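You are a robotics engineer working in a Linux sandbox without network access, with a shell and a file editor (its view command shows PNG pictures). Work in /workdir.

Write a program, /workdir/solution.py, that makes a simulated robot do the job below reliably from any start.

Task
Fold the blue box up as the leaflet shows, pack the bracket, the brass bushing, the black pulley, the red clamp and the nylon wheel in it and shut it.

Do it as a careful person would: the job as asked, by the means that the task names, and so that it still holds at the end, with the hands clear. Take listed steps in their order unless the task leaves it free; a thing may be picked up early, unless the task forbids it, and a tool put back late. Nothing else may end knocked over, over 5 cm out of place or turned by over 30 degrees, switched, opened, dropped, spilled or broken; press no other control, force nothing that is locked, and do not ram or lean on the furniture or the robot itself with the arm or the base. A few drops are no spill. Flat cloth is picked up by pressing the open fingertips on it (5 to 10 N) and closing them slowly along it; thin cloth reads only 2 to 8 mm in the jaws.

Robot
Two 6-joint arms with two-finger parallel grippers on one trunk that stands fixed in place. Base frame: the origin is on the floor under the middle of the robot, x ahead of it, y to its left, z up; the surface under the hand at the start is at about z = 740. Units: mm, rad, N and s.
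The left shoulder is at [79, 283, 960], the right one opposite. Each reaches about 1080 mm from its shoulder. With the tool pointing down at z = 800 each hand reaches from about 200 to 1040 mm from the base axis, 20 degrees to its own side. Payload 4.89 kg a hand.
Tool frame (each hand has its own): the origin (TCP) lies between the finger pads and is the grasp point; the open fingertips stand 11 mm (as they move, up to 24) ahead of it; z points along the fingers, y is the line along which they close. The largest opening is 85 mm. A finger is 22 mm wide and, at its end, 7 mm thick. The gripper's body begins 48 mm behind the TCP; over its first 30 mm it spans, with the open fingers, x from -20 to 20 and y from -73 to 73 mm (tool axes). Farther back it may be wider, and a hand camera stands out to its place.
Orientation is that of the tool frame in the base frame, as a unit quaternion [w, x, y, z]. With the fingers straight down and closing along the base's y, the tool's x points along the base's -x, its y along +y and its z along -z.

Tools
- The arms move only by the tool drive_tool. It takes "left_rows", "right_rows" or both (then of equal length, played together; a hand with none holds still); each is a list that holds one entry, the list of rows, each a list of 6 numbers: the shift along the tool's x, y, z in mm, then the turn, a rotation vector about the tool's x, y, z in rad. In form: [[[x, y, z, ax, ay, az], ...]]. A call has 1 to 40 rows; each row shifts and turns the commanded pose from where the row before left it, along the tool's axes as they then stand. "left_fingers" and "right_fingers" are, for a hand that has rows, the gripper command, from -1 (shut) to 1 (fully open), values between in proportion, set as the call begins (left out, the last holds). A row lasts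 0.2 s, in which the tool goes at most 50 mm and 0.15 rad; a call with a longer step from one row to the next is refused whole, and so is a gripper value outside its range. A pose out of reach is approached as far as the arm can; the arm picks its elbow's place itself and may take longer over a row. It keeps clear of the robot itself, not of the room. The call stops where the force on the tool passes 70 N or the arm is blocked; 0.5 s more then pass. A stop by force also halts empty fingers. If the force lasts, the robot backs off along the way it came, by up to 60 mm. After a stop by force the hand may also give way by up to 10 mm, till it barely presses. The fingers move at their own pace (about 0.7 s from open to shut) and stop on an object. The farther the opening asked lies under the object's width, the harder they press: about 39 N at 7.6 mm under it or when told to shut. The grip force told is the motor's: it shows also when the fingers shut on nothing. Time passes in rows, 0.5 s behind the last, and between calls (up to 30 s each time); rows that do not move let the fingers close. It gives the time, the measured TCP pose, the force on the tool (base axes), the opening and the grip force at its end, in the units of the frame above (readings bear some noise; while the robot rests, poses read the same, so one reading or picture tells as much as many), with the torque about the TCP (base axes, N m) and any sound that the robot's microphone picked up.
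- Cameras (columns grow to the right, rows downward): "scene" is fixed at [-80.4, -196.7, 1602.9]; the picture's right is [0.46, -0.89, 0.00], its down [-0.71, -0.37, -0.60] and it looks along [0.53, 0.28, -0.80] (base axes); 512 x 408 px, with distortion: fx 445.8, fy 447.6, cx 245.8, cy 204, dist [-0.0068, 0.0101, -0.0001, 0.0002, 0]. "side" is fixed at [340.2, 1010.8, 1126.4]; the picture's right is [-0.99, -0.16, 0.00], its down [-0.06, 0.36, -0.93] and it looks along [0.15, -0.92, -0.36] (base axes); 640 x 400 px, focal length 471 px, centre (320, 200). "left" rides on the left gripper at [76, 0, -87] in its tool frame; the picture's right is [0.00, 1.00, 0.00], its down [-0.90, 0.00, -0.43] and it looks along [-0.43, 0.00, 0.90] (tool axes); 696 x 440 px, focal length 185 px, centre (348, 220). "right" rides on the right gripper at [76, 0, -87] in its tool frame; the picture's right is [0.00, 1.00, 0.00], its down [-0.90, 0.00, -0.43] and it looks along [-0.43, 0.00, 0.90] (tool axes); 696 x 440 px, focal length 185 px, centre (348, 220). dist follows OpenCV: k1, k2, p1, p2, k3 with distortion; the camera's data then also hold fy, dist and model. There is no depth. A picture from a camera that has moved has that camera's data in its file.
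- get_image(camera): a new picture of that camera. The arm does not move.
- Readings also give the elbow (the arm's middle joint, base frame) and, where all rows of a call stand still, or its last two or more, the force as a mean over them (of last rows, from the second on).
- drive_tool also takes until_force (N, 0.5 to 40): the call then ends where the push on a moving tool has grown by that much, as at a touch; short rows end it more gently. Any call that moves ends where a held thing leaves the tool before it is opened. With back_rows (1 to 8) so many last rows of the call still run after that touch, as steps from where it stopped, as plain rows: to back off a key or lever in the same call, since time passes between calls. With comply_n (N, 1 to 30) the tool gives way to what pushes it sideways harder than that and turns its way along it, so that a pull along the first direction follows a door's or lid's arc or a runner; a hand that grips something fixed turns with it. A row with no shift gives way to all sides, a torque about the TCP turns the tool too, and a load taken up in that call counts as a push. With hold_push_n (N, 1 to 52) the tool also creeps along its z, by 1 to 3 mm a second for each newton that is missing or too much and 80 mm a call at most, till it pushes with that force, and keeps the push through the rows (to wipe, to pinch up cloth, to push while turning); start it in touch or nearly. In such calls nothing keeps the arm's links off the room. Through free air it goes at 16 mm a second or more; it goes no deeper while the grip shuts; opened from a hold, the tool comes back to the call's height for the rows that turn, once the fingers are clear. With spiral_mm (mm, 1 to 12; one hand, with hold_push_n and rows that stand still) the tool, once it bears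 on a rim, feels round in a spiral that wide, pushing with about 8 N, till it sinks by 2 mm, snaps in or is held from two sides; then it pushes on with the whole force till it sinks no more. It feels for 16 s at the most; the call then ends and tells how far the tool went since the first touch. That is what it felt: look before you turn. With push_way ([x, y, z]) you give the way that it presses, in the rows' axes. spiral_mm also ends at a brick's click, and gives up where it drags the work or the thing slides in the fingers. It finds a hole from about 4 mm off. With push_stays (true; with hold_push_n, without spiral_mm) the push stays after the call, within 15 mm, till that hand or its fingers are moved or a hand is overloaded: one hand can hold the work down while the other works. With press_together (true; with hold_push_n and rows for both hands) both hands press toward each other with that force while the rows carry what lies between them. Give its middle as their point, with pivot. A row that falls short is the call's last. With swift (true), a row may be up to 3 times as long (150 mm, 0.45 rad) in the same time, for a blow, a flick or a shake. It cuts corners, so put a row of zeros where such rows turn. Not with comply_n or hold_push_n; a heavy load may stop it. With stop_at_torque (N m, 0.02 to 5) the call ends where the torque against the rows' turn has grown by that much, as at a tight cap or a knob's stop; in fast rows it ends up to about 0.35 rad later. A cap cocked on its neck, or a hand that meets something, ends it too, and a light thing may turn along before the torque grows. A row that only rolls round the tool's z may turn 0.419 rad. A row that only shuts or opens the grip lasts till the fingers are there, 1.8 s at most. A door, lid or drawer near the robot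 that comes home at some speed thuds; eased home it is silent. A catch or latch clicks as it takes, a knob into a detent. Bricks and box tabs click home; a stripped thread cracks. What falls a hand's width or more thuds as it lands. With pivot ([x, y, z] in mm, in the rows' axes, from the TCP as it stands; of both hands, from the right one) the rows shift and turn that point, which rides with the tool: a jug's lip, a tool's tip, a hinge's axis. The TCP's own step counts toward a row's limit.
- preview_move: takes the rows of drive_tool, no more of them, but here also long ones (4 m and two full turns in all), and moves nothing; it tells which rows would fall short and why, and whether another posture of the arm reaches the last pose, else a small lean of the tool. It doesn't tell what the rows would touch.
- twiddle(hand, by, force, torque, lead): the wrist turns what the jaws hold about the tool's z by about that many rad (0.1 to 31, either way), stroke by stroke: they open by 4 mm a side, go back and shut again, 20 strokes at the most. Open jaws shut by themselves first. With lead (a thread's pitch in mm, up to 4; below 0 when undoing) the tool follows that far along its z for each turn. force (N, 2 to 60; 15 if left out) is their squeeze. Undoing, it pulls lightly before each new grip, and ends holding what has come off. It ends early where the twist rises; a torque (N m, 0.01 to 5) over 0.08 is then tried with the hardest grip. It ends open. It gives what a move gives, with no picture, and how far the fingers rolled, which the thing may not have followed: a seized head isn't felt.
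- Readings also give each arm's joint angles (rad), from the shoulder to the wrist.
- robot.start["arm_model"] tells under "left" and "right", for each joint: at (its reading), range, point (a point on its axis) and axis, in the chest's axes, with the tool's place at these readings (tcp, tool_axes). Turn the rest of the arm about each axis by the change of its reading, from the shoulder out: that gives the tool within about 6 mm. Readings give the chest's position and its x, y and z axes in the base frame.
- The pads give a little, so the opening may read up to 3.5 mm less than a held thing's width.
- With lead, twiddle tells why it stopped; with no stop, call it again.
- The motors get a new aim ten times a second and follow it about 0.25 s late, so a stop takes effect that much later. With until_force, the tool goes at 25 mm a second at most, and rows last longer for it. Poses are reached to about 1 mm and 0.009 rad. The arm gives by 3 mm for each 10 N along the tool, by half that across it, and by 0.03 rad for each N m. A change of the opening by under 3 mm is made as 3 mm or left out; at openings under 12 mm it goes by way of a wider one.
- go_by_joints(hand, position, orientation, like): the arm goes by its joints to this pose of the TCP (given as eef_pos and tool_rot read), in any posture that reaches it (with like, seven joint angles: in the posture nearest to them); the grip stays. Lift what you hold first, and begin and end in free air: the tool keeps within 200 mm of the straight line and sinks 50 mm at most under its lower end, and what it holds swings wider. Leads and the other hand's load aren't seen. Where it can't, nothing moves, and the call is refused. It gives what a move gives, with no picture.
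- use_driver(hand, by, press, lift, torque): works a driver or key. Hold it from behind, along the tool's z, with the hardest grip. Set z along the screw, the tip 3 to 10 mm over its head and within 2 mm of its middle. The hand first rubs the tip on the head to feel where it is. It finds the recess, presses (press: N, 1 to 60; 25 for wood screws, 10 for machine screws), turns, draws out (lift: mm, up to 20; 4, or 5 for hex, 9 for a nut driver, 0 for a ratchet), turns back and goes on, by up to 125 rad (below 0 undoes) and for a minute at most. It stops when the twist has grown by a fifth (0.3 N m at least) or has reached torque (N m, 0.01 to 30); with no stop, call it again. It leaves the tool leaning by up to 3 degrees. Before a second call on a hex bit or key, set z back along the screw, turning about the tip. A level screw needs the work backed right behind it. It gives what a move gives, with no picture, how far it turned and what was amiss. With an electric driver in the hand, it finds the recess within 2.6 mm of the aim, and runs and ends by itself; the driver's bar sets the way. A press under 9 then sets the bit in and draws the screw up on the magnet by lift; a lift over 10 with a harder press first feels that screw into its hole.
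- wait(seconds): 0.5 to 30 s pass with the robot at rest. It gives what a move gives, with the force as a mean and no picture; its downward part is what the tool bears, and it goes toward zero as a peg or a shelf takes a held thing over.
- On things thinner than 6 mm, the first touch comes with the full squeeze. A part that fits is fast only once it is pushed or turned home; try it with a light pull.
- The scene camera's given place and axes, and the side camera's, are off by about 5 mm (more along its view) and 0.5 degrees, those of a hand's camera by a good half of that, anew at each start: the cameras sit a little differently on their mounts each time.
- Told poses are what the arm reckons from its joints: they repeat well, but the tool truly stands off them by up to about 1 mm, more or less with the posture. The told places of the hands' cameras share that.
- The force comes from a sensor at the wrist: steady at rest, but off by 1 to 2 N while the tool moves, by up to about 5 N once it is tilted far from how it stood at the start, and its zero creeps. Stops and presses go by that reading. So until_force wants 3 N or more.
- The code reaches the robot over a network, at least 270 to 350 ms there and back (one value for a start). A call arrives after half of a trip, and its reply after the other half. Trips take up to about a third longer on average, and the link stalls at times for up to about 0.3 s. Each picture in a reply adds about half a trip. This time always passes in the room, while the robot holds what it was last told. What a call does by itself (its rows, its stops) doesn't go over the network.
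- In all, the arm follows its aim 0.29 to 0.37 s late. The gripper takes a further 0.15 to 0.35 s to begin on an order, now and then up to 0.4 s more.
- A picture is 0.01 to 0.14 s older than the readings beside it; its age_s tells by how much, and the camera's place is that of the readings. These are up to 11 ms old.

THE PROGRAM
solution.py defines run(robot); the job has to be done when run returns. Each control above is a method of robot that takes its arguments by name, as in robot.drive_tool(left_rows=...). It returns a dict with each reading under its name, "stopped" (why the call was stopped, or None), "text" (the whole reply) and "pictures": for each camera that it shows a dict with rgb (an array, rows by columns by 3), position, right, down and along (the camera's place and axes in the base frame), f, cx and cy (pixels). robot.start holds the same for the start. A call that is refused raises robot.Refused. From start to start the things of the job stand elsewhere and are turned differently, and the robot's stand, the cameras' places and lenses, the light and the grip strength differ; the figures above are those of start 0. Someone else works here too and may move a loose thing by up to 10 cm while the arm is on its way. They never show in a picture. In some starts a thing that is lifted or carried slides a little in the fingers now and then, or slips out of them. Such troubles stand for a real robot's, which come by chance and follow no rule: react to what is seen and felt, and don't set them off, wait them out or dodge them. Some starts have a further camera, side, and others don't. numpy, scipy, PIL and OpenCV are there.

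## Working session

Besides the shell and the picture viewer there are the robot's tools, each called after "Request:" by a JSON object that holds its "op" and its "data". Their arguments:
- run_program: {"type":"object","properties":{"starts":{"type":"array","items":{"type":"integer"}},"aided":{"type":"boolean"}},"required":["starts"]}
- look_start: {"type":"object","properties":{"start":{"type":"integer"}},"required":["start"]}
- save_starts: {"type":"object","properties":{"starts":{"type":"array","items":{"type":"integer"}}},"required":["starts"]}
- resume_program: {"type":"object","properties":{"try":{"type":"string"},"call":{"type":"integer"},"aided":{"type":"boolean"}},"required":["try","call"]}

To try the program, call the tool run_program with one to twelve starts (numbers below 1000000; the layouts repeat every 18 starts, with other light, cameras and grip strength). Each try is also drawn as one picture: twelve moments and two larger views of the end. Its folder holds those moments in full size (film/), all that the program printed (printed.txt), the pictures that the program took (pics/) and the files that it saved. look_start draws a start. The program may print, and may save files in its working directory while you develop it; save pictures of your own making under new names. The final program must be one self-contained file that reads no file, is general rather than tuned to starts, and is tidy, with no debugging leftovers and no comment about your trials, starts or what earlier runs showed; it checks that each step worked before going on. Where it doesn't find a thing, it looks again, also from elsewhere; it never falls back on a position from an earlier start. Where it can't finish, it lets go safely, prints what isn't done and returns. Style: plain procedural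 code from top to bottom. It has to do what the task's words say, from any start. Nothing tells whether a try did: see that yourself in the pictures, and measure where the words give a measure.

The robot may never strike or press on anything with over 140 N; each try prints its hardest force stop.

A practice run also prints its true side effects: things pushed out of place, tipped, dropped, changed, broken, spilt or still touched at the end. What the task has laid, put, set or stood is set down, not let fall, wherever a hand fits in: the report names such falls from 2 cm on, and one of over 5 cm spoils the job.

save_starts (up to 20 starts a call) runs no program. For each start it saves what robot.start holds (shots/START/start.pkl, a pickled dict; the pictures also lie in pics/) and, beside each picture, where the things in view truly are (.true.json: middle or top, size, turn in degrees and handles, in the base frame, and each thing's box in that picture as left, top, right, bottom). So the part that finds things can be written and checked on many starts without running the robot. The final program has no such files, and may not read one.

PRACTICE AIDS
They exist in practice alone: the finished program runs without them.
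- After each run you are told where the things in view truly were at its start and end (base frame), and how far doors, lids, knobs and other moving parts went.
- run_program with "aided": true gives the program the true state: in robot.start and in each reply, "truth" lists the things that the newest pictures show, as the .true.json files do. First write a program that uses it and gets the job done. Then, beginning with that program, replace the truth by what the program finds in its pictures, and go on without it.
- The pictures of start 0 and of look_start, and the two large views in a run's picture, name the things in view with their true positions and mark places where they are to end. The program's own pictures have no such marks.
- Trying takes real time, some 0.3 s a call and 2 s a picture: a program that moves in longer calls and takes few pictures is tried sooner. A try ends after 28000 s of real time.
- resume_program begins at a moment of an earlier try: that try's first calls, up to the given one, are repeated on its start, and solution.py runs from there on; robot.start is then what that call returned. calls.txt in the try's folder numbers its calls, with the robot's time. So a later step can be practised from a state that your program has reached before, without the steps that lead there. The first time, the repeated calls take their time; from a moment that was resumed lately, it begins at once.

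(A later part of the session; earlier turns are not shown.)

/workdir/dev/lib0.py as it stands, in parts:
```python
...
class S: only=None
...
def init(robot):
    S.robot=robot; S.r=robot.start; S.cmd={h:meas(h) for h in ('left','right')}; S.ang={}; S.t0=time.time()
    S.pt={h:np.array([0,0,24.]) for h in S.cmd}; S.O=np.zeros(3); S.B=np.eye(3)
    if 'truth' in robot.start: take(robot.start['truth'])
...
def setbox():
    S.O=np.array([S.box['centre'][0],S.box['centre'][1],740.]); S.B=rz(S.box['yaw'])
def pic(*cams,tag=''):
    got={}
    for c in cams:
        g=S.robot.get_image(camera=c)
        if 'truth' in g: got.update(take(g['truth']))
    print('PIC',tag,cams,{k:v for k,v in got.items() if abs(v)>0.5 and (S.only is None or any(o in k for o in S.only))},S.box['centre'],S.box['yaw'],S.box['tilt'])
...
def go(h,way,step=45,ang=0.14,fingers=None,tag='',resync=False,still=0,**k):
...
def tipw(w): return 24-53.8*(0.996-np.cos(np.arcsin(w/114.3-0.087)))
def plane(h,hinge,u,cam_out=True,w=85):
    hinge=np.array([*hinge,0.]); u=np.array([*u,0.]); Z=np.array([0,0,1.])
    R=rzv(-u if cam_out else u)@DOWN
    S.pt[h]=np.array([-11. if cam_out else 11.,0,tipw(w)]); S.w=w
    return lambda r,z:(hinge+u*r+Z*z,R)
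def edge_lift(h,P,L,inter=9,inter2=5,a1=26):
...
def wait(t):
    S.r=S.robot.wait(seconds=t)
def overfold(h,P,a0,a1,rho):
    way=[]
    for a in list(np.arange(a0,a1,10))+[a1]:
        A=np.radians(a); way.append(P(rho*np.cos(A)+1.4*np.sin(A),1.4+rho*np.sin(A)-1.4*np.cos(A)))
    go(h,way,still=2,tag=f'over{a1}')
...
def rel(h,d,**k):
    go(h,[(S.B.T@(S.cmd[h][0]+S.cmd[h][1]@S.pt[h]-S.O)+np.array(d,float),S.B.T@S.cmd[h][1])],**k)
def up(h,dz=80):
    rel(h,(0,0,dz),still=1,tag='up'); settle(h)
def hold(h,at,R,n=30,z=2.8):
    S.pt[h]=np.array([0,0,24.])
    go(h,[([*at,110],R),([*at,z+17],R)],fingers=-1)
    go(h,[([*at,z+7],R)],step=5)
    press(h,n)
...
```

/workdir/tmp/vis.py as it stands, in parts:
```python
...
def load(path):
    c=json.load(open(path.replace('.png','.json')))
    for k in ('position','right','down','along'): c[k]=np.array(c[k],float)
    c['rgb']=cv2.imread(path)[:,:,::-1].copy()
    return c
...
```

View /workdir/tmp/a.png

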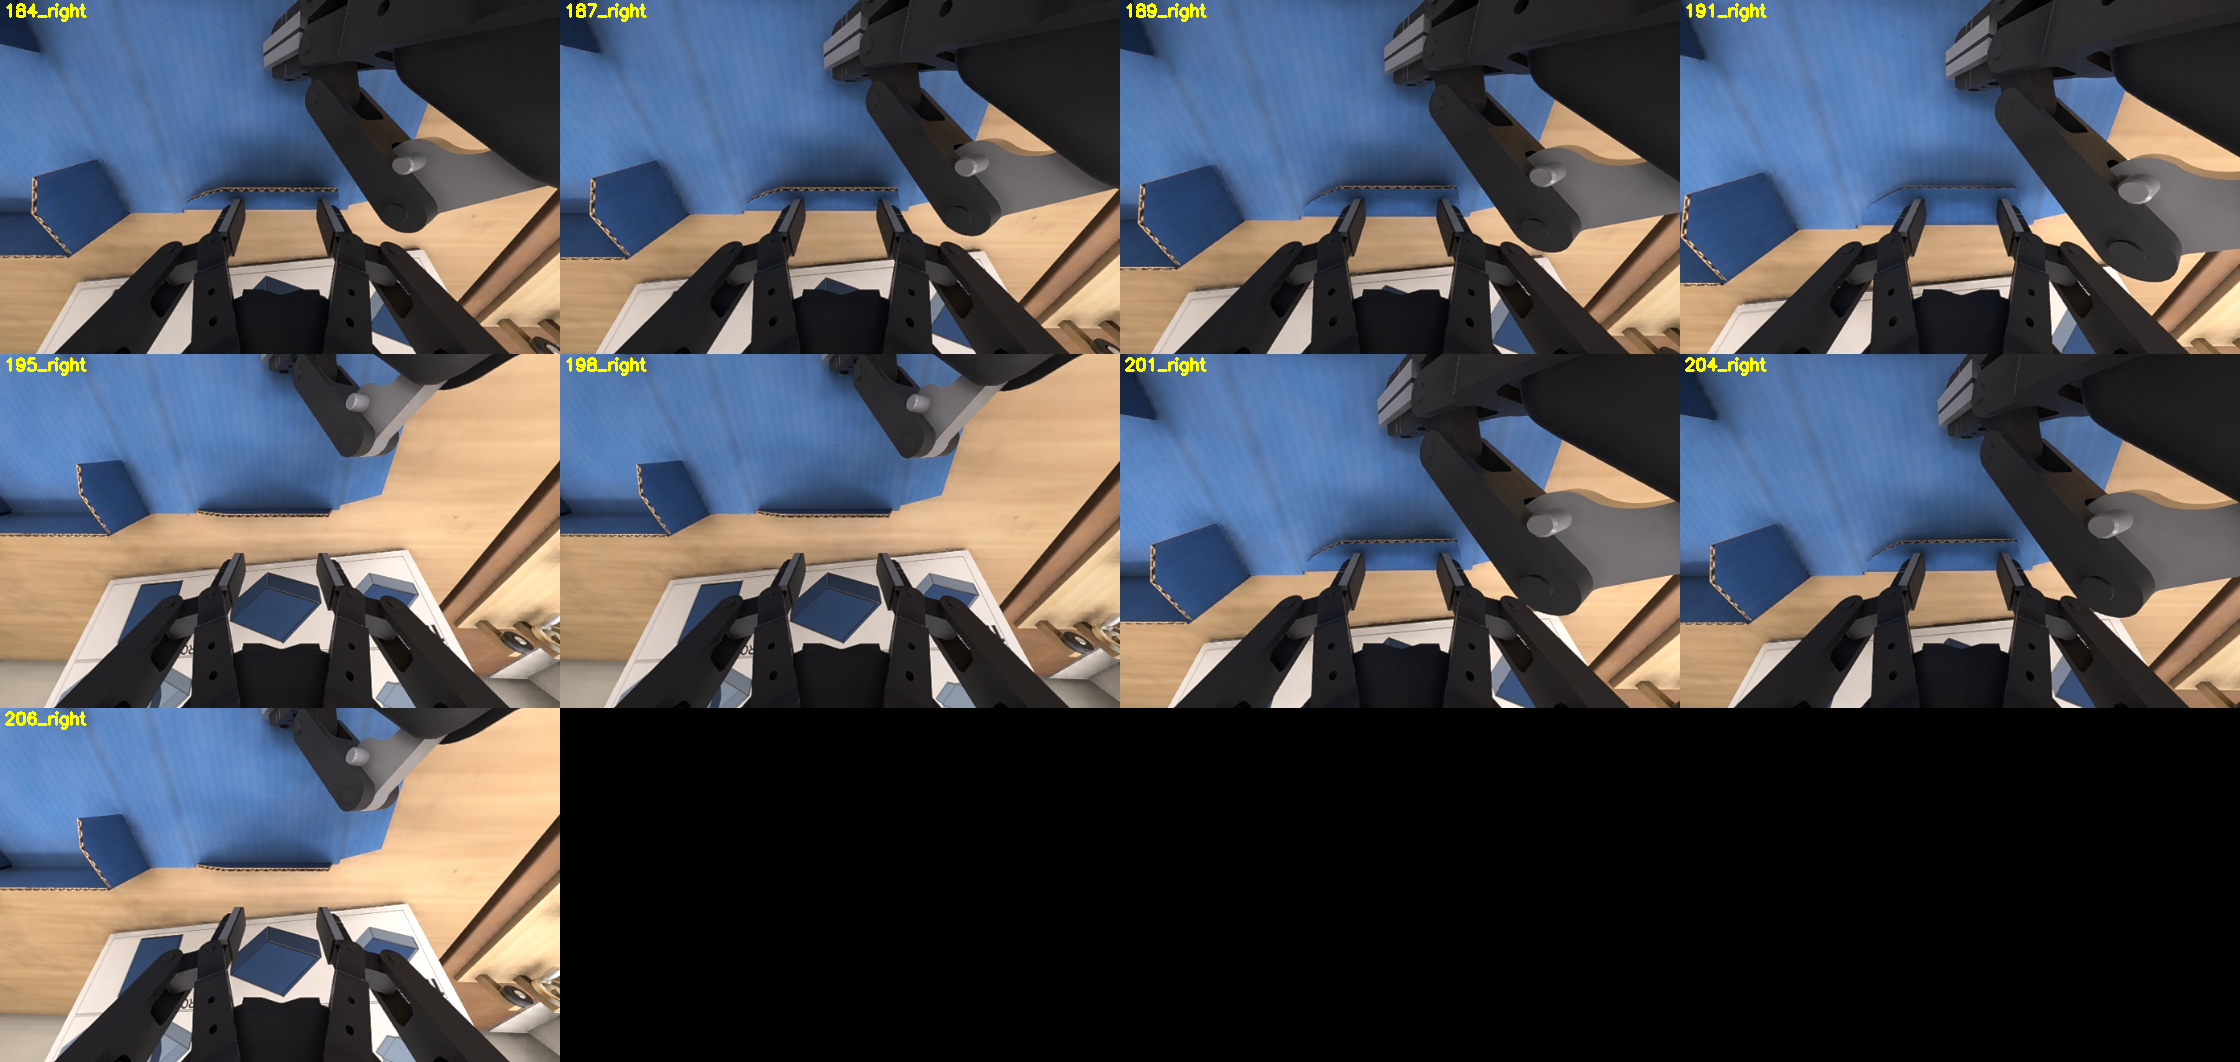

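```bash
cd /workdir && python - <<'EOF'
import pickle, numpy as np, json
np.set_printoptions(precision=3,suppress=True,linewidth=200)
for n in (0,1,4):
    s=pickle.load(open(f'shots/{n}/start.pkl','rb'))
    print(n,[k for k in s])
    for h in('left','right'):
        m=s['arm_model'][h]
        print(h,json.dumps(m)[:1500] if n==0 else '', s[h+'_joint angles'], s[h+'_elbow'], s[h+'_eef_pos'])
    print(s['chest position'])
EOF
ls shots/1/pics; cat shots/1/pics/000_scene.true.json | head -c 1500; echo; ls start0/pics
```

```text
0 ['stopped', 'text', 't', 'left_eef_pos', 'left_tool_rot', 'left_wrist_force', 'left_moment', 'left_grip_width', 'left_gripper_force', 'left_joint angles', 'left_elbow', 'right_eef_pos', 'right_tool_rot', 'right_wrist_force', 'right_moment', 'right_grip_width', 'right_gripper_force', 'right_joint angles', 'right_elbow', 'chest position', 'chest axes', 'pictures', 'arm_model']
left {"at": [-0.13963, 0.38048, 0.0, 1.53798, 1.92039, 1.57115, -0.1398], "range": [[-2.96706, 2.96706], [-1.65806, 1.95477], [0.0, 0.0], [0.03491, 2.86234], [-1.15192, 4.76475], [-2.96706, 2.96706], [-3.05433, 3.05433]], "point": [[60.0, 420.0, 0.0], [79.2, 283.3, 0.0], [79.2, 283.3, 0.0], [217.3, 435.0, 394.6], [582.2, 486.3, 261.1], [599.9, 360.6, 261.1], [699.1, 374.6, 161.3]], "axis": [[0.0, 0.0, -1.0], [-0.1392, 0.9903, 0.0], [0.0, 0.0, 0.0], [-0.1392, 0.9903, 0.0], [0.1392, -0.9903, 0.0], [0.9903, 0.1392, 0.0019], [-0.0018, -0.0006, 1.0]], "slides": [false, false, false, false, false, false, false], "tcp": [699.4, 374.7, 19.2], "tool_axes": [[-1.0, 0.0002, -0.0018], [0.0002, 1.0, 0.0006], [0.0018, 0.0006, -1.0]]} [-0.14, 0.38, 0.0, 1.538, 1.92, 1.571, -0.14] [217.2, 434.9, 1355.0] [699.5, 374.8, 979.3]
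right {"at": [0.13491, 0.10175, 0.0, 1.79926, 1.90136, 1.5708, 0.13509], "range": [[-2.96706, 2.96706], [-1.65806, 1.95477], [0.0, 0.0], [0.03491, 2.86234], [-1.15192, 4.76475], [-2.96706, 2.96706], [-3.05433, 3.05433]], "point": [[60.0, -420.0, 0.0], [41.4, -283.3, 0.0], [41.4, -283.3, 0.0], [101.9, -407.3, 422.8], [469.3, -357.4, 295.7], [452.2, -231.5, 295.7], [551.4, -218.1, 195.7]], "axis": [[0.0, 0.0, 1.0], [-0.1345, 0.9909, 0.0], [0.0, 0.0, 0.0], [-0.1345, 0.9909, 0.0], [0.1345, -0.9909, 0.0], [-0.9909, -0.1345, -0.0004], [0.0003, 0.0001, -1.0]], "slides": [false, false, false, false, false, false, false], "tcp": [551.4, -218.1, 53.7], "tool_axes": [[-1.0, 0.0002, -0.0003], [0.0002, 1.0, 0.0001], [0.0003, 0.0001, -1.0]]} [0.134, 0.101, 0.0, 1.799, 1.901, 1.571, 0.134] [101.9, -406.8, 1383.1] [551.5, -218.1, 1013.8]
[-0.0, -0.0, 959.8]
1 ['stopped', 'text', 't', 'left_eef_pos', 'left_tool_rot', 'left_wrist_force', 'left_moment', 'left_grip_width', 'left_gripper_force', 'left_joint angles', 'left_elbow', 'right_eef_pos', 'right_tool_rot', 'right_wrist_force', 'right_moment', 'right_grip_width', 'right_gripper_force', 'right_joint angles', 'right_elbow', 'chest position', 'chest axes', 'pictures', 'arm_model']
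left  [0.291, 0.157, 0.0, 1.67, 1.826, 1.571, 0.291] [120.9, 394.0, 1380.0] [544.1, 135.2, 1038.9]
right  [-0.063, 0.398, 0.0, 1.48, 1.878, 1.571, -0.063] [225.0, -422.9, 1351.9] [705.8, -325.7, 991.2]
[-0.0, -0.0, 960.1]
4 ['stopped', 'text', 't', 'left_eef_pos', 'left_tool_rot', 'left_wrist_force', 'left_moment', 'left_grip_width', 'left_gripper_force', 'left_joint angles', 'left_elbow', 'right_eef_pos', 'right_tool_rot', 'right_wrist_force', 'right_moment', 'right_grip_width', 'right_gripper_force', 'right_joint angles', 'right_elbow', 'chest position', 'chest axes', 'pictures', 'arm_model']
left  [0.005, 0.187, 0.0, 1.693, 1.88, 1.571, 0.005] [139.1, 413.1, 1378.0] [611.6, 283.6, 1016.5]
right  [-0.096, 0.232, 0.0, 1.665, 1.895, 1.571, -0.096] [158.0, -421.9, 1373.9] [639.3, -341.7, 1006.4]
[0.1, 0.0, 959.8]
000_left.json
000_left.png
000_left.true.json
000_right.json
000_right.png
000_right.true.json
000_scene.json
000_scene.png
000_scene.true.json
000_side.json
000_side.png
000_side.true.json
{"time_s": 0.0, "things": [{"name": "blue box", "centre": [433.0, 171.0, 741.0], "size": [183.0, 173.0, 3.0], "yaw": 1.0, "tilt": 0, "foot_top_z": [740.0, 743.0], "box": [174, 166, 308, 269]}, {"name": "bracket", "centre": [318.0, -206.0, 749.0], "size": [52.0, 36.0, 19.0], "yaw": 0.0, "tilt": 0, "foot_top_z": [740.0, 759.0], "box": [392, 133, 410, 156]}, {"name": "blue box inside", "top": [433.0, 172.0, 743.0], "size": [156.0, 136.0], "yaw": 1.0}, {"name": "brass bushing", "centre": [360.0, -72.0, 750.0], "size": [32.0, 32.0, 20.0], "yaw": 18.0, "tilt": 0, "foot_top_z": [740.0, 760.0], "box": [344, 160, 360, 176]}, {"name": "black pulley", "centre": [378.0, -138.0, 749.0], "size": [44.0, 44.0, 18.0], "yaw": 129.0, "tilt": 0, "foot_top_z": [740.0, 758.0], "box": [354, 138, 377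, 158]}, {"name": "red clamp", "centre": [445.0, -87.0, 749.0], "size": [42.0, 26.0, 18.0], "yaw": -112.0, "tilt": 0, "foot_top_z": [740.0, 758.0], "box": [312, 135, 337, 153]}, {"name": "nylon wheel", "centre": [485.0, -194.0, 750.0], "size": [36.0, 36.0, 20.0], "yaw": 177.0, "tilt": 0, "foot_top_z": [740.0, 760.0], "box": [333, 104, 351, 120]}, {"name": "box leaflet", "centre": [723.0, 253.0, 873.0], "size": [420.0, 193.0, 265.0], "yaw": -78.0, "tilt": 0, "foot_top_z": [740.0, 1005.0], "box": [-21, -10, 212, 247]}, {"name": "blue box right side", "centre": [549.0, 173.0, 741.0], "moves": "turns", "axis": [0.02, -1.0, 0.0], "pivot": [525.0, 172.0, 741.0], "now": 0.0, "shut_open": [90.0, 0.0], "box": [15
000_left.json
000_left.png
000_right.json
000_right.png
000_scene.json
000_scene.png
000_side.json
000_side.png
```

View /workdir/tmp/map0.png

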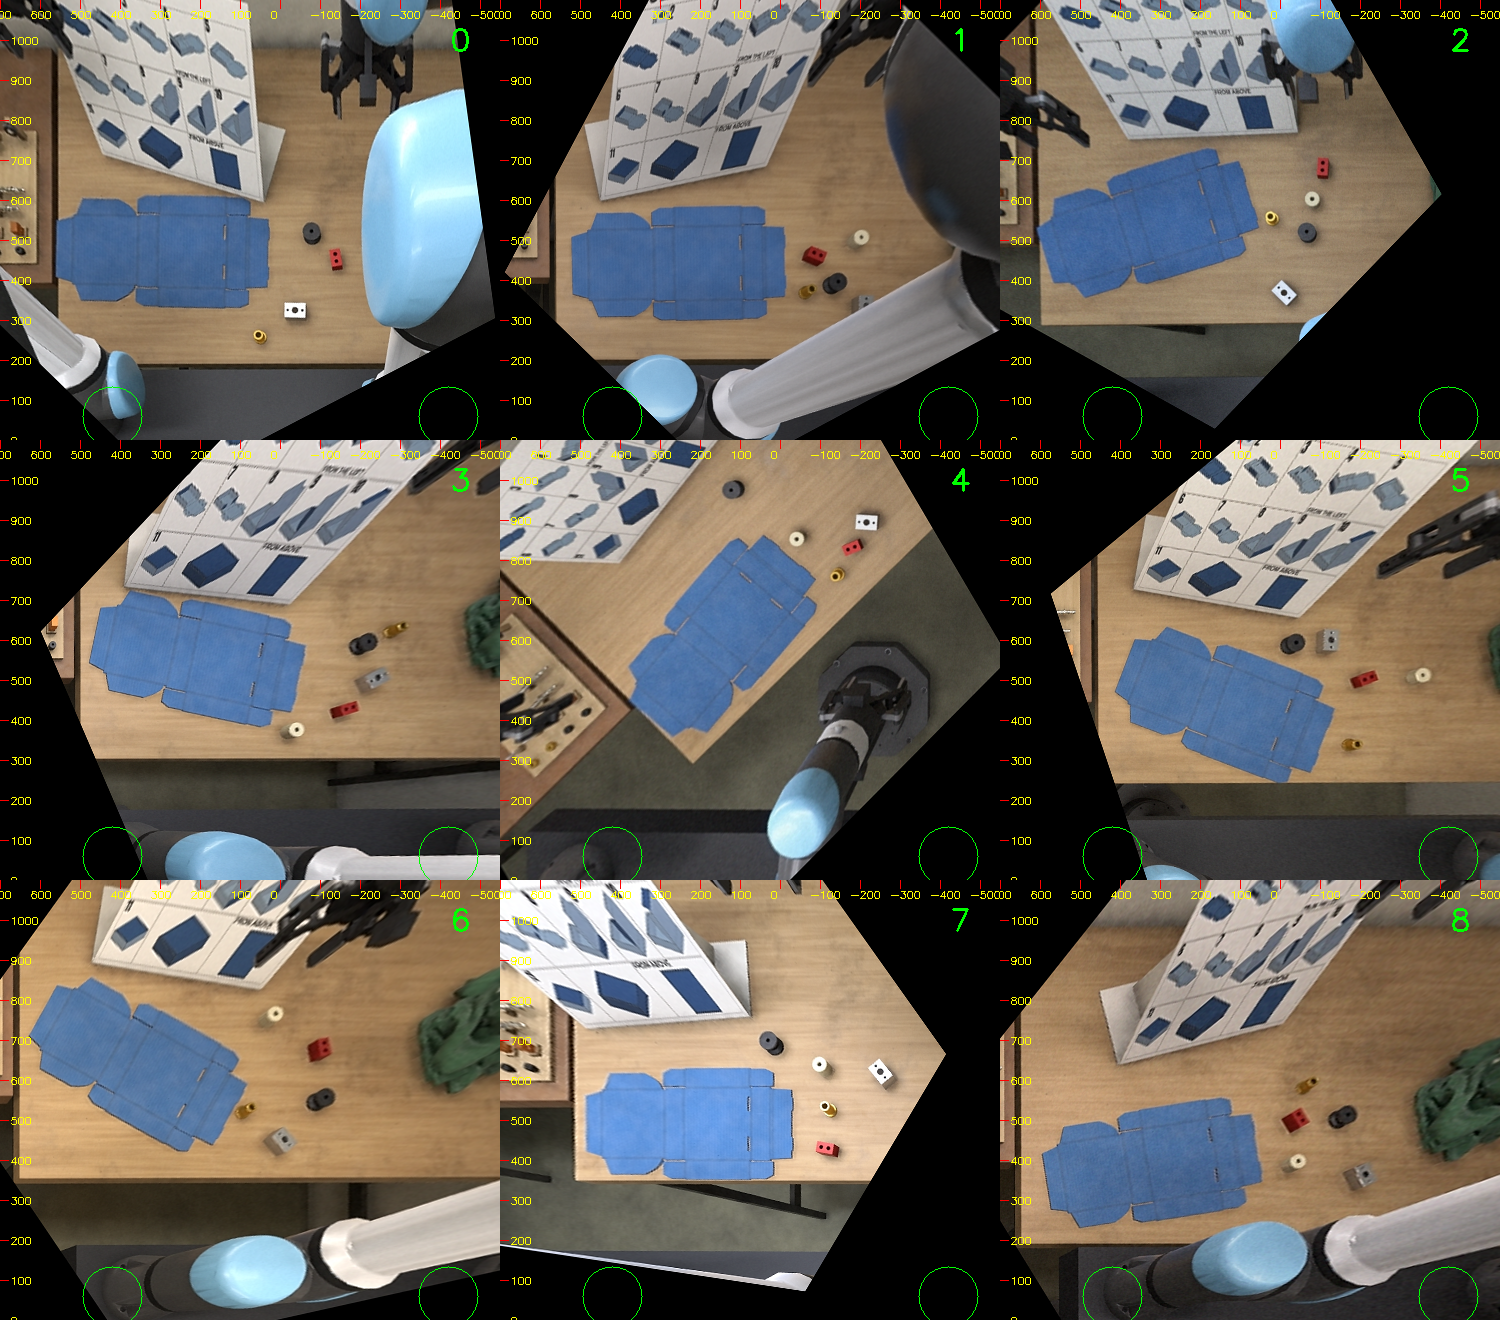

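View /workdir/tmp/map1.png

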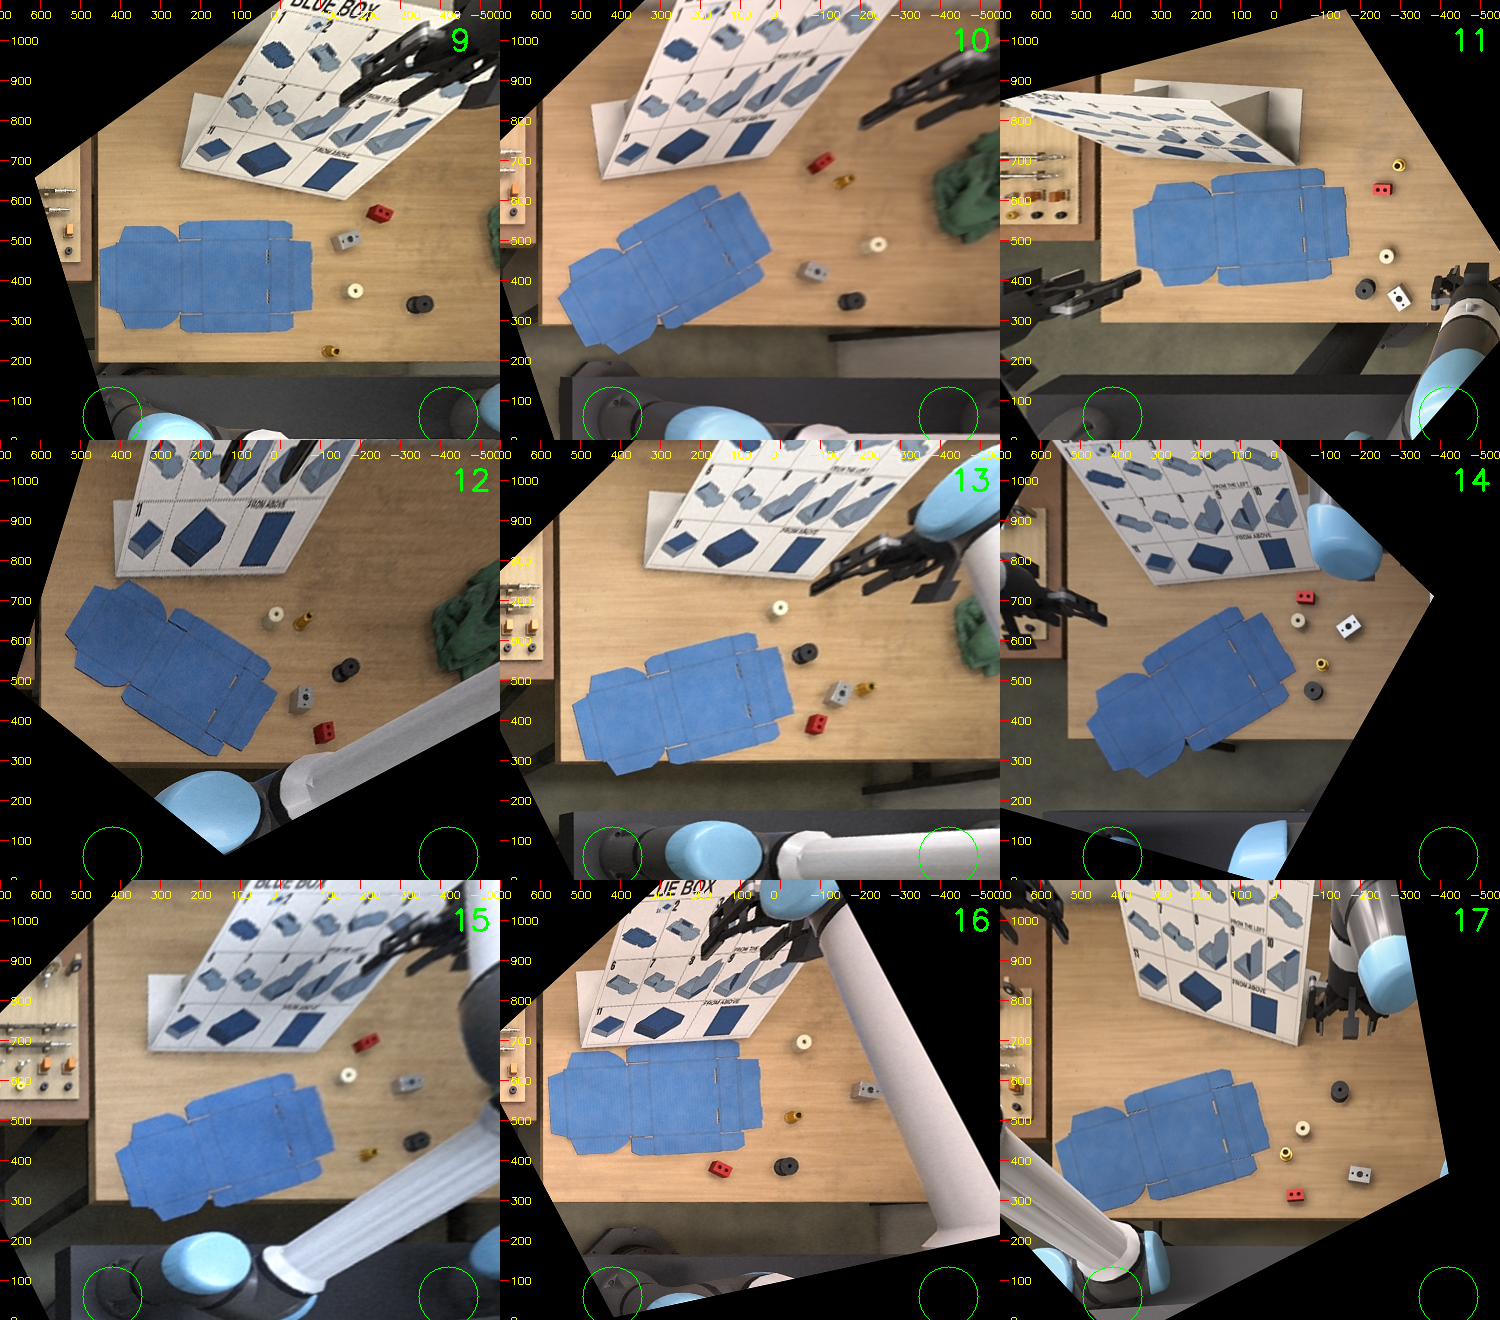

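```bash
cd /workdir && cat > tmp/kin.py <<'EOF'
import numpy as np
from scipy.spatial.transform import Rotation as Rot
DOWN=np.diag([-1.,1,-1])
def rx(a): return Rot.from_rotvec([np.radians(a),0,0]).as_matrix()
def ry(a): return Rot.from_rotvec([0,np.radians(a),0]).as_matrix()
def rz(a): return Rot.from_rotvec([0,0,np.radians(a)]).as_matrix()
Z=np.array([0,0,1.])
def arm(h,p,R,w=0):
    s=1 if h=='left' else -1
    B=np.array([60,420.*s,960])
    z=R[:,2]; Wc=p-242*z; d=Wc-B; r=np.hypot(*d[:2])
    if r<140: return None
    az=np.arctan2(d[1],d[0])+s*np.arcsin(134/r)
    e=np.array([np.cos(az),np.sin(az),0]); n=s*np.array([e[1],-e[0],0])
    a=np.cross(n,z)*s*-1; na=np.linalg.norm(a)
    if na<1e-3: return None
    a/=na
    W2=Wc-100*a; W1=W2-127*n
    u,v=(W1-B)@e,(W1-B)[2]; D=np.hypot(u,v)
    if D>425+392-3 or D<60: return None
    t=np.arctan2(v,u)+np.arccos((425**2+D*D-392**2)/(2*425*D))
    E=B+425*(np.cos(t)*e+np.sin(t)*Z)
    caps={'base':(B-200*Z,B+10*Z,65),'sh':(B,B+145*n,62),'upper':(B+138*n,E+138*n,54),'elbow':(E+145*n,E+15*n,58),'fore':(E+7*n,W1,42),
      'w1':(W1-15*n,W2,42),'w2':(W2-15*a,Wc,42),'w3':(Wc-15*z,p-100*z,42),'palm':(p-100*z,p-75*z,38),'cam':(p+R@[40,0,-100],p+R@[76,0,-97],24),
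      'k1':(p+R@[0,40+w*.15,-62],p+R@[0,8+w/2,-12],19),'k2':(p+R@[0,-40-w*.15,-62],p+R@[0,-8-w/2,-12],19)}
    info=dict(az=np.degrees(az),t=np.degrees(t),D=D,u=u,v=v,q5=np.degrees(np.arccos(n@z)),E=E+7*n,q6=np.degrees(np.arctan2(np.cross(-a,R[:,0])@(-z),-a@R[:,0])))
    return caps,info
def segd(a,b,c,d):
    t=np.linspace(0,1,25)[:,None]; P=a+(b-a)*t; v=d-c
    k=np.clip((P-c)@v/(v@v),0,1)[:,None]
    return np.linalg.norm(P-c-k*v,axis=1).min()
def gap(A,B,top=3):
    out=sorted((round(segd(*a[:2],*b[:2])-a[2]-b[2]),i,j) for i,a in A.items() for j,b in B.items())
    return out[:top]
def pose(O,yaw,t,R,pt=(0,0,24)):
    Rw=rz(yaw)@R
    return np.array([*O,740.])+rz(yaw)@np.array(t,float)-Rw@np.array(pt,float),Rw
if __name__=='__main__':
    print(arm('left',np.array([699.5,374.8,979.3]),DOWN)[1], arm('right',np.array([551.5,-218.1,1013.8]),rz(30)@DOWN)[1])
    RH=rx(30)@rz(90)@DOWN; LH=rx(-30)@rz(-90)@DOWN
    def chk(tag,O,yaw,L,Rr,wl=0,wr=0):
        a=arm('left',*pose(O,yaw,*L),wl); b=arm('right',*pose(O,yaw,*Rr),wr); print(tag,gap(a[0],b[0]))
    chk('026 stop',(481,55),2,((2.4,-20,160),rz(-90)@DOWN,(11,0,24)),((0.8,-93,46.5),rx(35)@rz(90)@DOWN))
    chk('023 stop',(480,54),1,((-72,233,115),rz(180)@DOWN,(11,0,19)),((-35,230,7.7),RH),60)
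    chk('wing L ok',(480,54),1,((-62,233,20),DOWN,(-11,0,19)),((20,230,7.7),RH),60)
    chk('wing R',(480,54),1,((-30,230,7.3),LH),((61.9,233,19.6),DOWN,(11,0,19)),0,60)
    chk('wing R2',(480,54),1,((-30,230,7.3),LH),((55,232,7.4),DOWN,(11,0,19)),0,60)
    chk('flap',(480,54),1,((0,267,10),rz(-90)@DOWN,(-11,0,11)),((0,190,7.6),RH),85)
    chk('side L',(433,171),1,((-60,0,20),DOWN,(-11,0,11)),((40,0,7.6),RH),85)
    chk('side R',(433,171),1,((-30,0,7.6),LH),((60,0,20),DOWN,(11,0,11)),0,85)
    chk('raise',(481,55),1,((-89,56,119),rx(40)@rz(90)@DOWN,(0,0,0)),((0,-10,7.6),RH),0,0)
    chk('front',(433,171),1,((0,55,7.6),LH),((0,-34,45),rz(90)@DOWN,(-11,0,11)),0,85)
EOF
python tmp/kin.py
```

```text
{'az': np.float64(8.021812634094854), 't': np.float64(37.99334376086732), 'D': np.float64(772.4713246618599), 'u': np.float64(726.9348371242422), 'v': np.float64(261.29999999999995), 'q5': np.float64(90.0), 'E': array([ 392.63448197,  459.80869887, 1221.61721828]), 'q6': np.float64(171.97818736590514)} {'az': np.float64(7.725106743390037), 't': np.float64(57.664443921411156), 'D': np.float64(681.6988075439302), 'u': np.float64(614.1788210340833), 'v': np.float64(295.79999999999995), 'q5': np.float64(90.0), 'E': array([ 284.31860228, -382.50672575, 1319.09527852]), 'q6': np.float64(-157.72510674339006)}
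026 stop [(80, 'k1', 'palm'), (80, 'k2', 'palm'), (81, 'k1', 'w3')]
023 stop [(1, 'k1', 'w3'), (6, 'k1', 'palm'), (27, 'cam', 'w1')]
wing L ok [(3, 'w2', 'w2'), (4, 'w2', 'w1'), (13, 'w1', 'w1')]Traceback (most recent call last):
  File "/workdir/tmp/kin.py", line 46, in <module>
    chk('wing R',(480,54),1,((-30,230,7.3),LH),((61.9,233,19.6),DOWN,(11,0,19)),0,60)
    ~~~^^^^^^^^^^^^^^^^^^^^^^^^^^^^^^^^^^^^^^^^^^^^^^^^^^^^^^^^^^^^^^^^^^^^^^^^^^^^^^
  File "/workdir/tmp/kin.py", line 42, in chk
    a=arm('left',*pose(O,yaw,*L),wl); b=arm('right',*pose(O,yaw,*Rr),wr); print(tag,gap(a[0],b[0]))
                                                                                             ~^^^
TypeError: 'NoneType' object is not subscriptable
```

```bash
cd /workdir && sed -i 's/a=np.cross(n,z)\*s\*-1/a=np.cross(n,z)*s/' tmp/kin.py && python tmp/kin.py
```

```text
{'az': np.float64(8.021812634094854), 't': np.float64(68.14084242453872), 'D': np.float64(588.1649535420753), 'u': np.float64(526.9348371242421), 'v': np.float64(261.29999999999995), 'q5': np.float64(90.0), 'E': array([ 217.66716223,  435.15071594, 1354.44330614]), 'q6': np.float64(-8.021812634094854)} {'az': np.float64(7.725106743390037), 't': np.float64(84.15009897365113), 'D': np.float64(508.9614285907954), 'u': np.float64(414.17882103408346), 'v': np.float64(295.79999999999995), 'q5': np.float64(90.0), 'E': array([ 101.98309089, -407.2408181 , 1382.78673508]), 'q6': np.float64(22.274893256609957)}
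026 stop [(80, 'k1', 'palm'), (80, 'k2', 'palm'), (81, 'k1', 'w3')]
023 stop [(1, 'k1', 'w3'), (6, 'k1', 'palm'), (27, 'k1', 'k1')]
wing L ok [(15, 'k2', 'k1'), (20, 'palm', 'k1'), (29, 'w3', 'k1')]
wing R [(2, 'w3', 'cam'), (5, 'palm', 'cam'), (24, 'k1', 'palm')]
wing R2 [(-2, 'palm', 'cam'), (-2, 'w3', 'cam'), (15, 'k1', 'palm')]
flap [(60, 'w3', 'palm'), (62, 'palm', 'palm'), (64, 'palm', 'k1')]
side L [(29, 'palm', 'k1'), (34, 'k2', 'k1'), (35, 'w3', 'k1')]
side R [(2, 'w3', 'cam'), (3, 'palm', 'cam'), (21, 'k1', 'cam')]
raise [(23, 'w3', 'w2'), (25, 'cam', 'w3'), (25, 'w2', 'w2')]
front [(78, 'palm', 'palm'), (82, 'palm', 'w3'), (83, 'w3', 'palm')]
```

```bash
cd /workdir && tail -3 runs/027_start1/calls.txt; cat > dev/e22.py <<'EOF'
def things():
    return {x['name']:x for x in S.truth}
def wgo(h,way,**k):
    O,B=S.O,S.B; S.O=np.array([0,0,740.]); S.B=np.eye(3); go(h,way,**k); S.O,S.B=O,B
def run(robot):
    init(robot); pic('right'); setbox(); print(S.box)
    S.only=('back','lid','side')
    RH=rx(30)@rz(90)@DOWN
    S.pt['right']=np.array([0,0,24.])
    up('right',60)
    go('right',[([100,60,160],RH)])
    up('left',120)
    go('left',[([-120,260,140],DOWN)])
    hold('right',(30,220),RH,40)
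    P=plane('left',(-87.5,233),(-1,0),w=60)
    go('left',[P(30,100),P(30,30)],fingers=2*60/85-1)
    overfold('left',P,70,166,31); pic('left'); wait(6)
    go('left',[P(-10,30),P(20,30),P(20,120)],step=20); pic('left')
    go('left',[([0,370,140],rz(-90)@DOWN)])
    up('right',60)
    hold('right',(0,190),RH,40)
    P=plane('left',(0,299),(0,1))
    edge_lift('left',P,44)
    pic('left'); setbox()
    overfold('left',P,80,168,33); pic('left'); wait(8)
    go('left',[P(-10,32),P(20,32),P(20,120)],step=20); pic('left')
    up('right',130)
    hold('right',(15,-10),RH,30)
    pic('left'); setbox()
    h='left'; S.pt[h]=np.array([0,0,0.])
    def Q(a,d=0):
        R=rx(a)@rx(-50)@rz(90)@DOWN
        return (np.array([-86,86.5,1.4])+rx(a)@np.array([0,118,30.6])-d*R[:,2], R)
    go(h,[([-86,290,150],Q(0)[1]),Q(0,60)],fingers=-0.2); pic(h)
    go(h,[Q(0)])
    go(h,[Q(0)],fingers=-1,still=3)
    go(h,[Q(a) for a in range(5,91,5)],still=1); pic(h); wait(5)
    go(h,[Q(a) for a in range(85,44,-5)],still=1)
    go(h,[Q(45)],fingers=-0.3,still=3); pic(h)
    go(h,[Q(45,80)]); pic(h); setbox()
    S.pt[h]=np.array([0,0,24.])
    go(h,[([-20,330,260],rz(-30)@DOWN)])
    h='right'
    up(h,100)
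    wgo(h,[([420,-150,130],ry(25)@DOWN)],fingers=1); pic(h); T=things()
    for name,w,slot in(('bracket',36,(0,36)),('brass bushing',32,(-54,36)),('black pulley',44,(-35,-26)),('red clamp',26,(54,36)),('nylon wheel',36,(35,-26))):
        t=T[name]; yaw=(t['yaw']+90)%180-90 if name in('bracket','red clamp') else 0
        R=rz(yaw)@DOWN; c=t['centre'][:2]; S.pt[h]=np.array([0,0,tipw(w)])
        wgo(h,[([*c,110],R),([*c,4],R)],fingers=2*(w+22)/85-1,still=1)
        wgo(h,[([*c,4],R)],fingers=-1,still=3)
        wgo(h,[([*c,90],R)],still=3); print(name,S.r['right_mean force'] if 'right_mean force' in S.r else None)
        go(h,[([*slot,90],DOWN),([*slot,15],DOWN)],still=1)
        go(h,[([*slot,5],DOWN)],until_force=4,step=4)
        rel(h,(0,0,0),fingers=2*(w+10)/85-1,still=3)
        up(h,90); pic(h)
    print({k:v['centre'] for k,v in things().items() if 'centre' in v and 'box' not in k})
EOF
cat dev/lib0.py dev/e22.py > solution.py
```

```text
161 378.3 s get_image
162 380.6 s drive_tool
163 380.9 s get_image
```

Request:
{"op": "resume_program", "data": {"try": "027_start1", "call": 162, "aided": true}}

```text
start 1: the program ran to its end; ended at 582 s after 91 calls; force stops 0; side effects: none; picture: runs/028_start1/film.png
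truly, at the start (base frame, mm): blue box middle [433.0, 171.0, 741.0], turned 1.0 degrees; bracket middle [318.0, -206.0, 749.0], turned 0.0 degrees; blue box inside top [433.0, 172.0, 743.0], turned 1.0 degrees; brass bushing middle [360.0, -72.0, 750.0], turned 18.0 degrees; black pulley middle [378.0, -138.0, 749.0], turned 129.0 degrees; red clamp middle [445.0, -87.0, 749.0], turned -112.0 degrees; nylon wheel middle [485.0, -194.0, 750.0], turned 177.0 degrees; box leaflet middle [723.0, 253.0, 873.0], turned -78.0 degrees; blue box right side middle [549.0, 173.0, 741.0], turned to 0.0 degrees (shut 90.0, open 0.0); blue box right front ear middle [551.0, 60.0, 741.0], turned to -0.0 degrees (shut 90.0, open 0.0); blue box front wall middle [435.0, 59.0, 741.0], turned to -0.0 degrees (shut 90.0, open 0.0); blue box right back ear middle [547.0, 283.0, 741.0], turned to 0.0 degrees (shut 90.0, open 0.0); blue box wall top middle [435.0, 32.0, 741.0], turned to -0.0 degrees (shut 90.0, open 0.0); blue box inner wall middle [436.0, 4.0, 741.0], turned to 0.0 degrees (shut 90.0, open 0.0); green work shirt middle [535.0, -544.0, 781.0], its own corners (two of the hem, then the upper outer ends) [[399.0, -500.0, 742.0], [535.0, -526.0, 741.0], [449.0, -620.0, 743.0], [465.0, -465.0, 741.0]], the middle of its top edge [674.0, -553.0, 749.0], 13% lying open; blue box back wall middle [431.0, 282.0, 741.0], turned to -0.0 degrees (shut 90.0, open 0.0)
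truly, at the end (base frame, mm): blue box middle [483.0, 55.0, 741.0], turned 1.0 degrees; bracket middle [482.0, 91.0, 752.0], turned 1.0 degrees; blue box inside top [483.0, 57.0, 743.0], turned 1.0 degrees; brass bushing middle [427.0, 90.0, 753.0], turned 24.0 degrees; black pulley middle [448.0, 28.0, 752.0], turned 131.0 degrees; red clamp middle [536.0, 92.0, 752.0], turned -179.0 degrees; nylon wheel middle [517.0, 29.0, 753.0], turned 178.0 degrees; blue box wall top middle [484.0, -29.0, 791.0], turned to 88.7 degrees (shut 90.0, open 0.0); blue box right side middle [574.0, 56.0, 766.0], turned to 89.1 degrees (shut 90.0, open 0.0); blue box inner wall middle [484.0, -25.0, 767.0], turned to 90.4 degrees (shut 90.0, open 0.0); blue box front wall middle [484.0, -32.0, 766.0], turned to 89.4 degrees (shut 90.0, open 0.0); blue box right back ear middle [546.0, 138.0, 766.0], turned to 91.2 degrees (shut 90.0, open 0.0); blue box left side middle [391.0, 54.0, 766.0], turned to 90.1 degrees (shut 90.0, open 0.0); blue box lid flap middle [479.0, 287.0, 892.0], turned to 99.6 degrees (shut 90.0, open 0.0); blue box back wall middle [481.0, 160.0, 758.0], turned to 40.6 degrees (shut 90.0, open 0.0); blue box left back ear middle [417.0, 135.0, 766.0], turned to 93.6 degrees (shut 90.0, open 0.0)
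truly, parts that move: blue box right side turns from 90 (shut) to 0 (open) degrees: 0 at the start, 0 to 89.2 on the way, 89.1 at the end; blue box right front ear turns from 90 (shut) to 0 (open) degrees: -0 at the start, -0 to 89.6 on the way, 89.6 at the end; blue box front wall turns from 90 (shut) to 0 (open) degrees: -0 at the start, -0 to 89.4 on the way, 89.4 at the end; blue box right back ear turns from 90 (shut) to 0 (open) degrees: 0 at the start, 0 to 91.3 on the way, 91.2 at the end; blue box wall top turns from 90 (shut) to 0 (open) degrees: -0 at the start, -0 to 88.8 on the way, 88.7 at the end; blue box inner wall turns from 90 (shut) to 0 (open) degrees: 0 at the start, 0 to 90.4 on the way, 90.4 at the end; blue box back wall turns from 90 (shut) to 0 (open) degrees: -0 at the start, -0.2 to 40.8 on the way, 40.6 at the end; blue box right lid wing turns from 90 (shut) to 0 (open) degrees: 146.4 at the start, 103.3 to 172 on the way, 103.3 at the end
ft back ear': 93.6, 'right side': 89.1, 'lid flap': 99.6, 'back wall': 40.6, 'right back ear': 91.2} [483.0, 55.0, 741.0] 1.0 0
 552.6            right tip [444.5 -87.2   4.3] err [-0.5 -0.3  0.3] rot [-0.  -0.2  0. ] F [0.2 0.3 0.2] w 48.0  
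 555.0            right tip [444.4 -87.2   4.4] err [-0.6 -0.3  0.4] rot [-0.  -0.2  0.2] F [0.3 0.2 0.3] w 26.0  
 556.9            right tip [444.6 -87.3  90.3] err [-0.4 -0.2  0.3] rot [0.  0.2 0.2] F [ 0.2 -0.1 -1. ] w 26.0  
red clamp [-0.07, -0.3, -0.47]
 560.3            right tip [53.4 36.1 14.9] err [-0.6  0.1 -0.1] rot [-0.1 -0.  -0. ] F [ 0.1 -0.2 -0.2] w 26.0  
 562.0            right tip [53.3 36.   7.3] err [-0.7 -0.   2.3] rot [-0.1 -0.  -0.1] F [0.7 0.6 0.3] w 26.0 stopped in row 3 (right hand): the force on the tool changed by as much as was asked; the  
 563.9            right tip [53.3 36.   7.3] err [0. 0. 0.] rot [-0.1 -0.  -0.1] F [0.5 0.6 0.1] w 36.4  
 565.5 up         right tip [53.6 35.9 97.3] err [ 0.3 -0.1  0. ] rot [-0.1 -0.  -0.1] F [ 0.2 -0.2 -0.6] w 36.4  
PIC  ('right',) {'right back ear': 91.2, 'right side': 89.1, 'back wall': 40.6, 'right lid wing': 103.3, 'left back ear': 93.6, 'lid flap': 99.6} [483.0, 55.0, 741.0] 1.0 0
 569.3            right tip [ 485.  -194.     4.4] err [0.  0.  0.4] rot [ 0.1  0.1 -0.1] F [ 0.6 -0.3  0.6] w 58.4  
 571.4            right tip [ 485.  -193.9    4.5] err [0.  0.1 0.5] rot [ 0.1  0.1 -0.1] F [ 0.6 -0.3  0.5] w 36.0  
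 573.3            right tip [ 485.1 -193.9   90.3] err [0.1 0.1 0.3] rot [ 0.1  0.1 -0.1] F [ 0.4 -0.2 -0.8] w 36.0  
nylon wheel [-0.04, -0.27, -0.52]
 576.2            right tip [ 35.6 -25.5  15.2] err [0.6 0.5 0.2] rot [-0.1 -0.  -0. ] F [ 0.4  0.3 -0.2] w 36.0  
 577.9            right tip [ 34.8 -25.8   7.5] err [-0.1  0.2  2.5] rot [-0.1  0.1 -0. ] F [0.4 0.2 0.2] w 36.0 stopped in row 3 (right hand): the force on the tool changed by as much as was asked; the  
 580.1            right tip [ 34.9 -25.8   7.5] err [0. 0. 0.] rot [-0.1 -0.  -0. ] F [0.3 0.1 0.1] w 45.6  
 581.6 up         right tip [ 35.2 -25.8  97.6] err [ 0.3 -0.   0.1] rot [-0.1 -0.  -0. ] F [ 0.5  0.2 -0.6] w 45.6  
PIC  ('right',) {'right side': 89.1, 'right back ear': 91.2, 'left side': 90.1, 'lid flap': 99.6, 'back wall': 40.6, 'left back ear': 93.6} [483.0, 55.0, 741.0] 1.0 0
{'bracket': [482.0, 91.0, 752.0], 'brass bushing': [427.0, 90.0, 753.0], 'black pulley': [448.0, 28.0, 752.0], 'red clamp': [536.0, 92.0, 752.0], 'nylon wheel': [517.0, 29.0, 753.0]}
```

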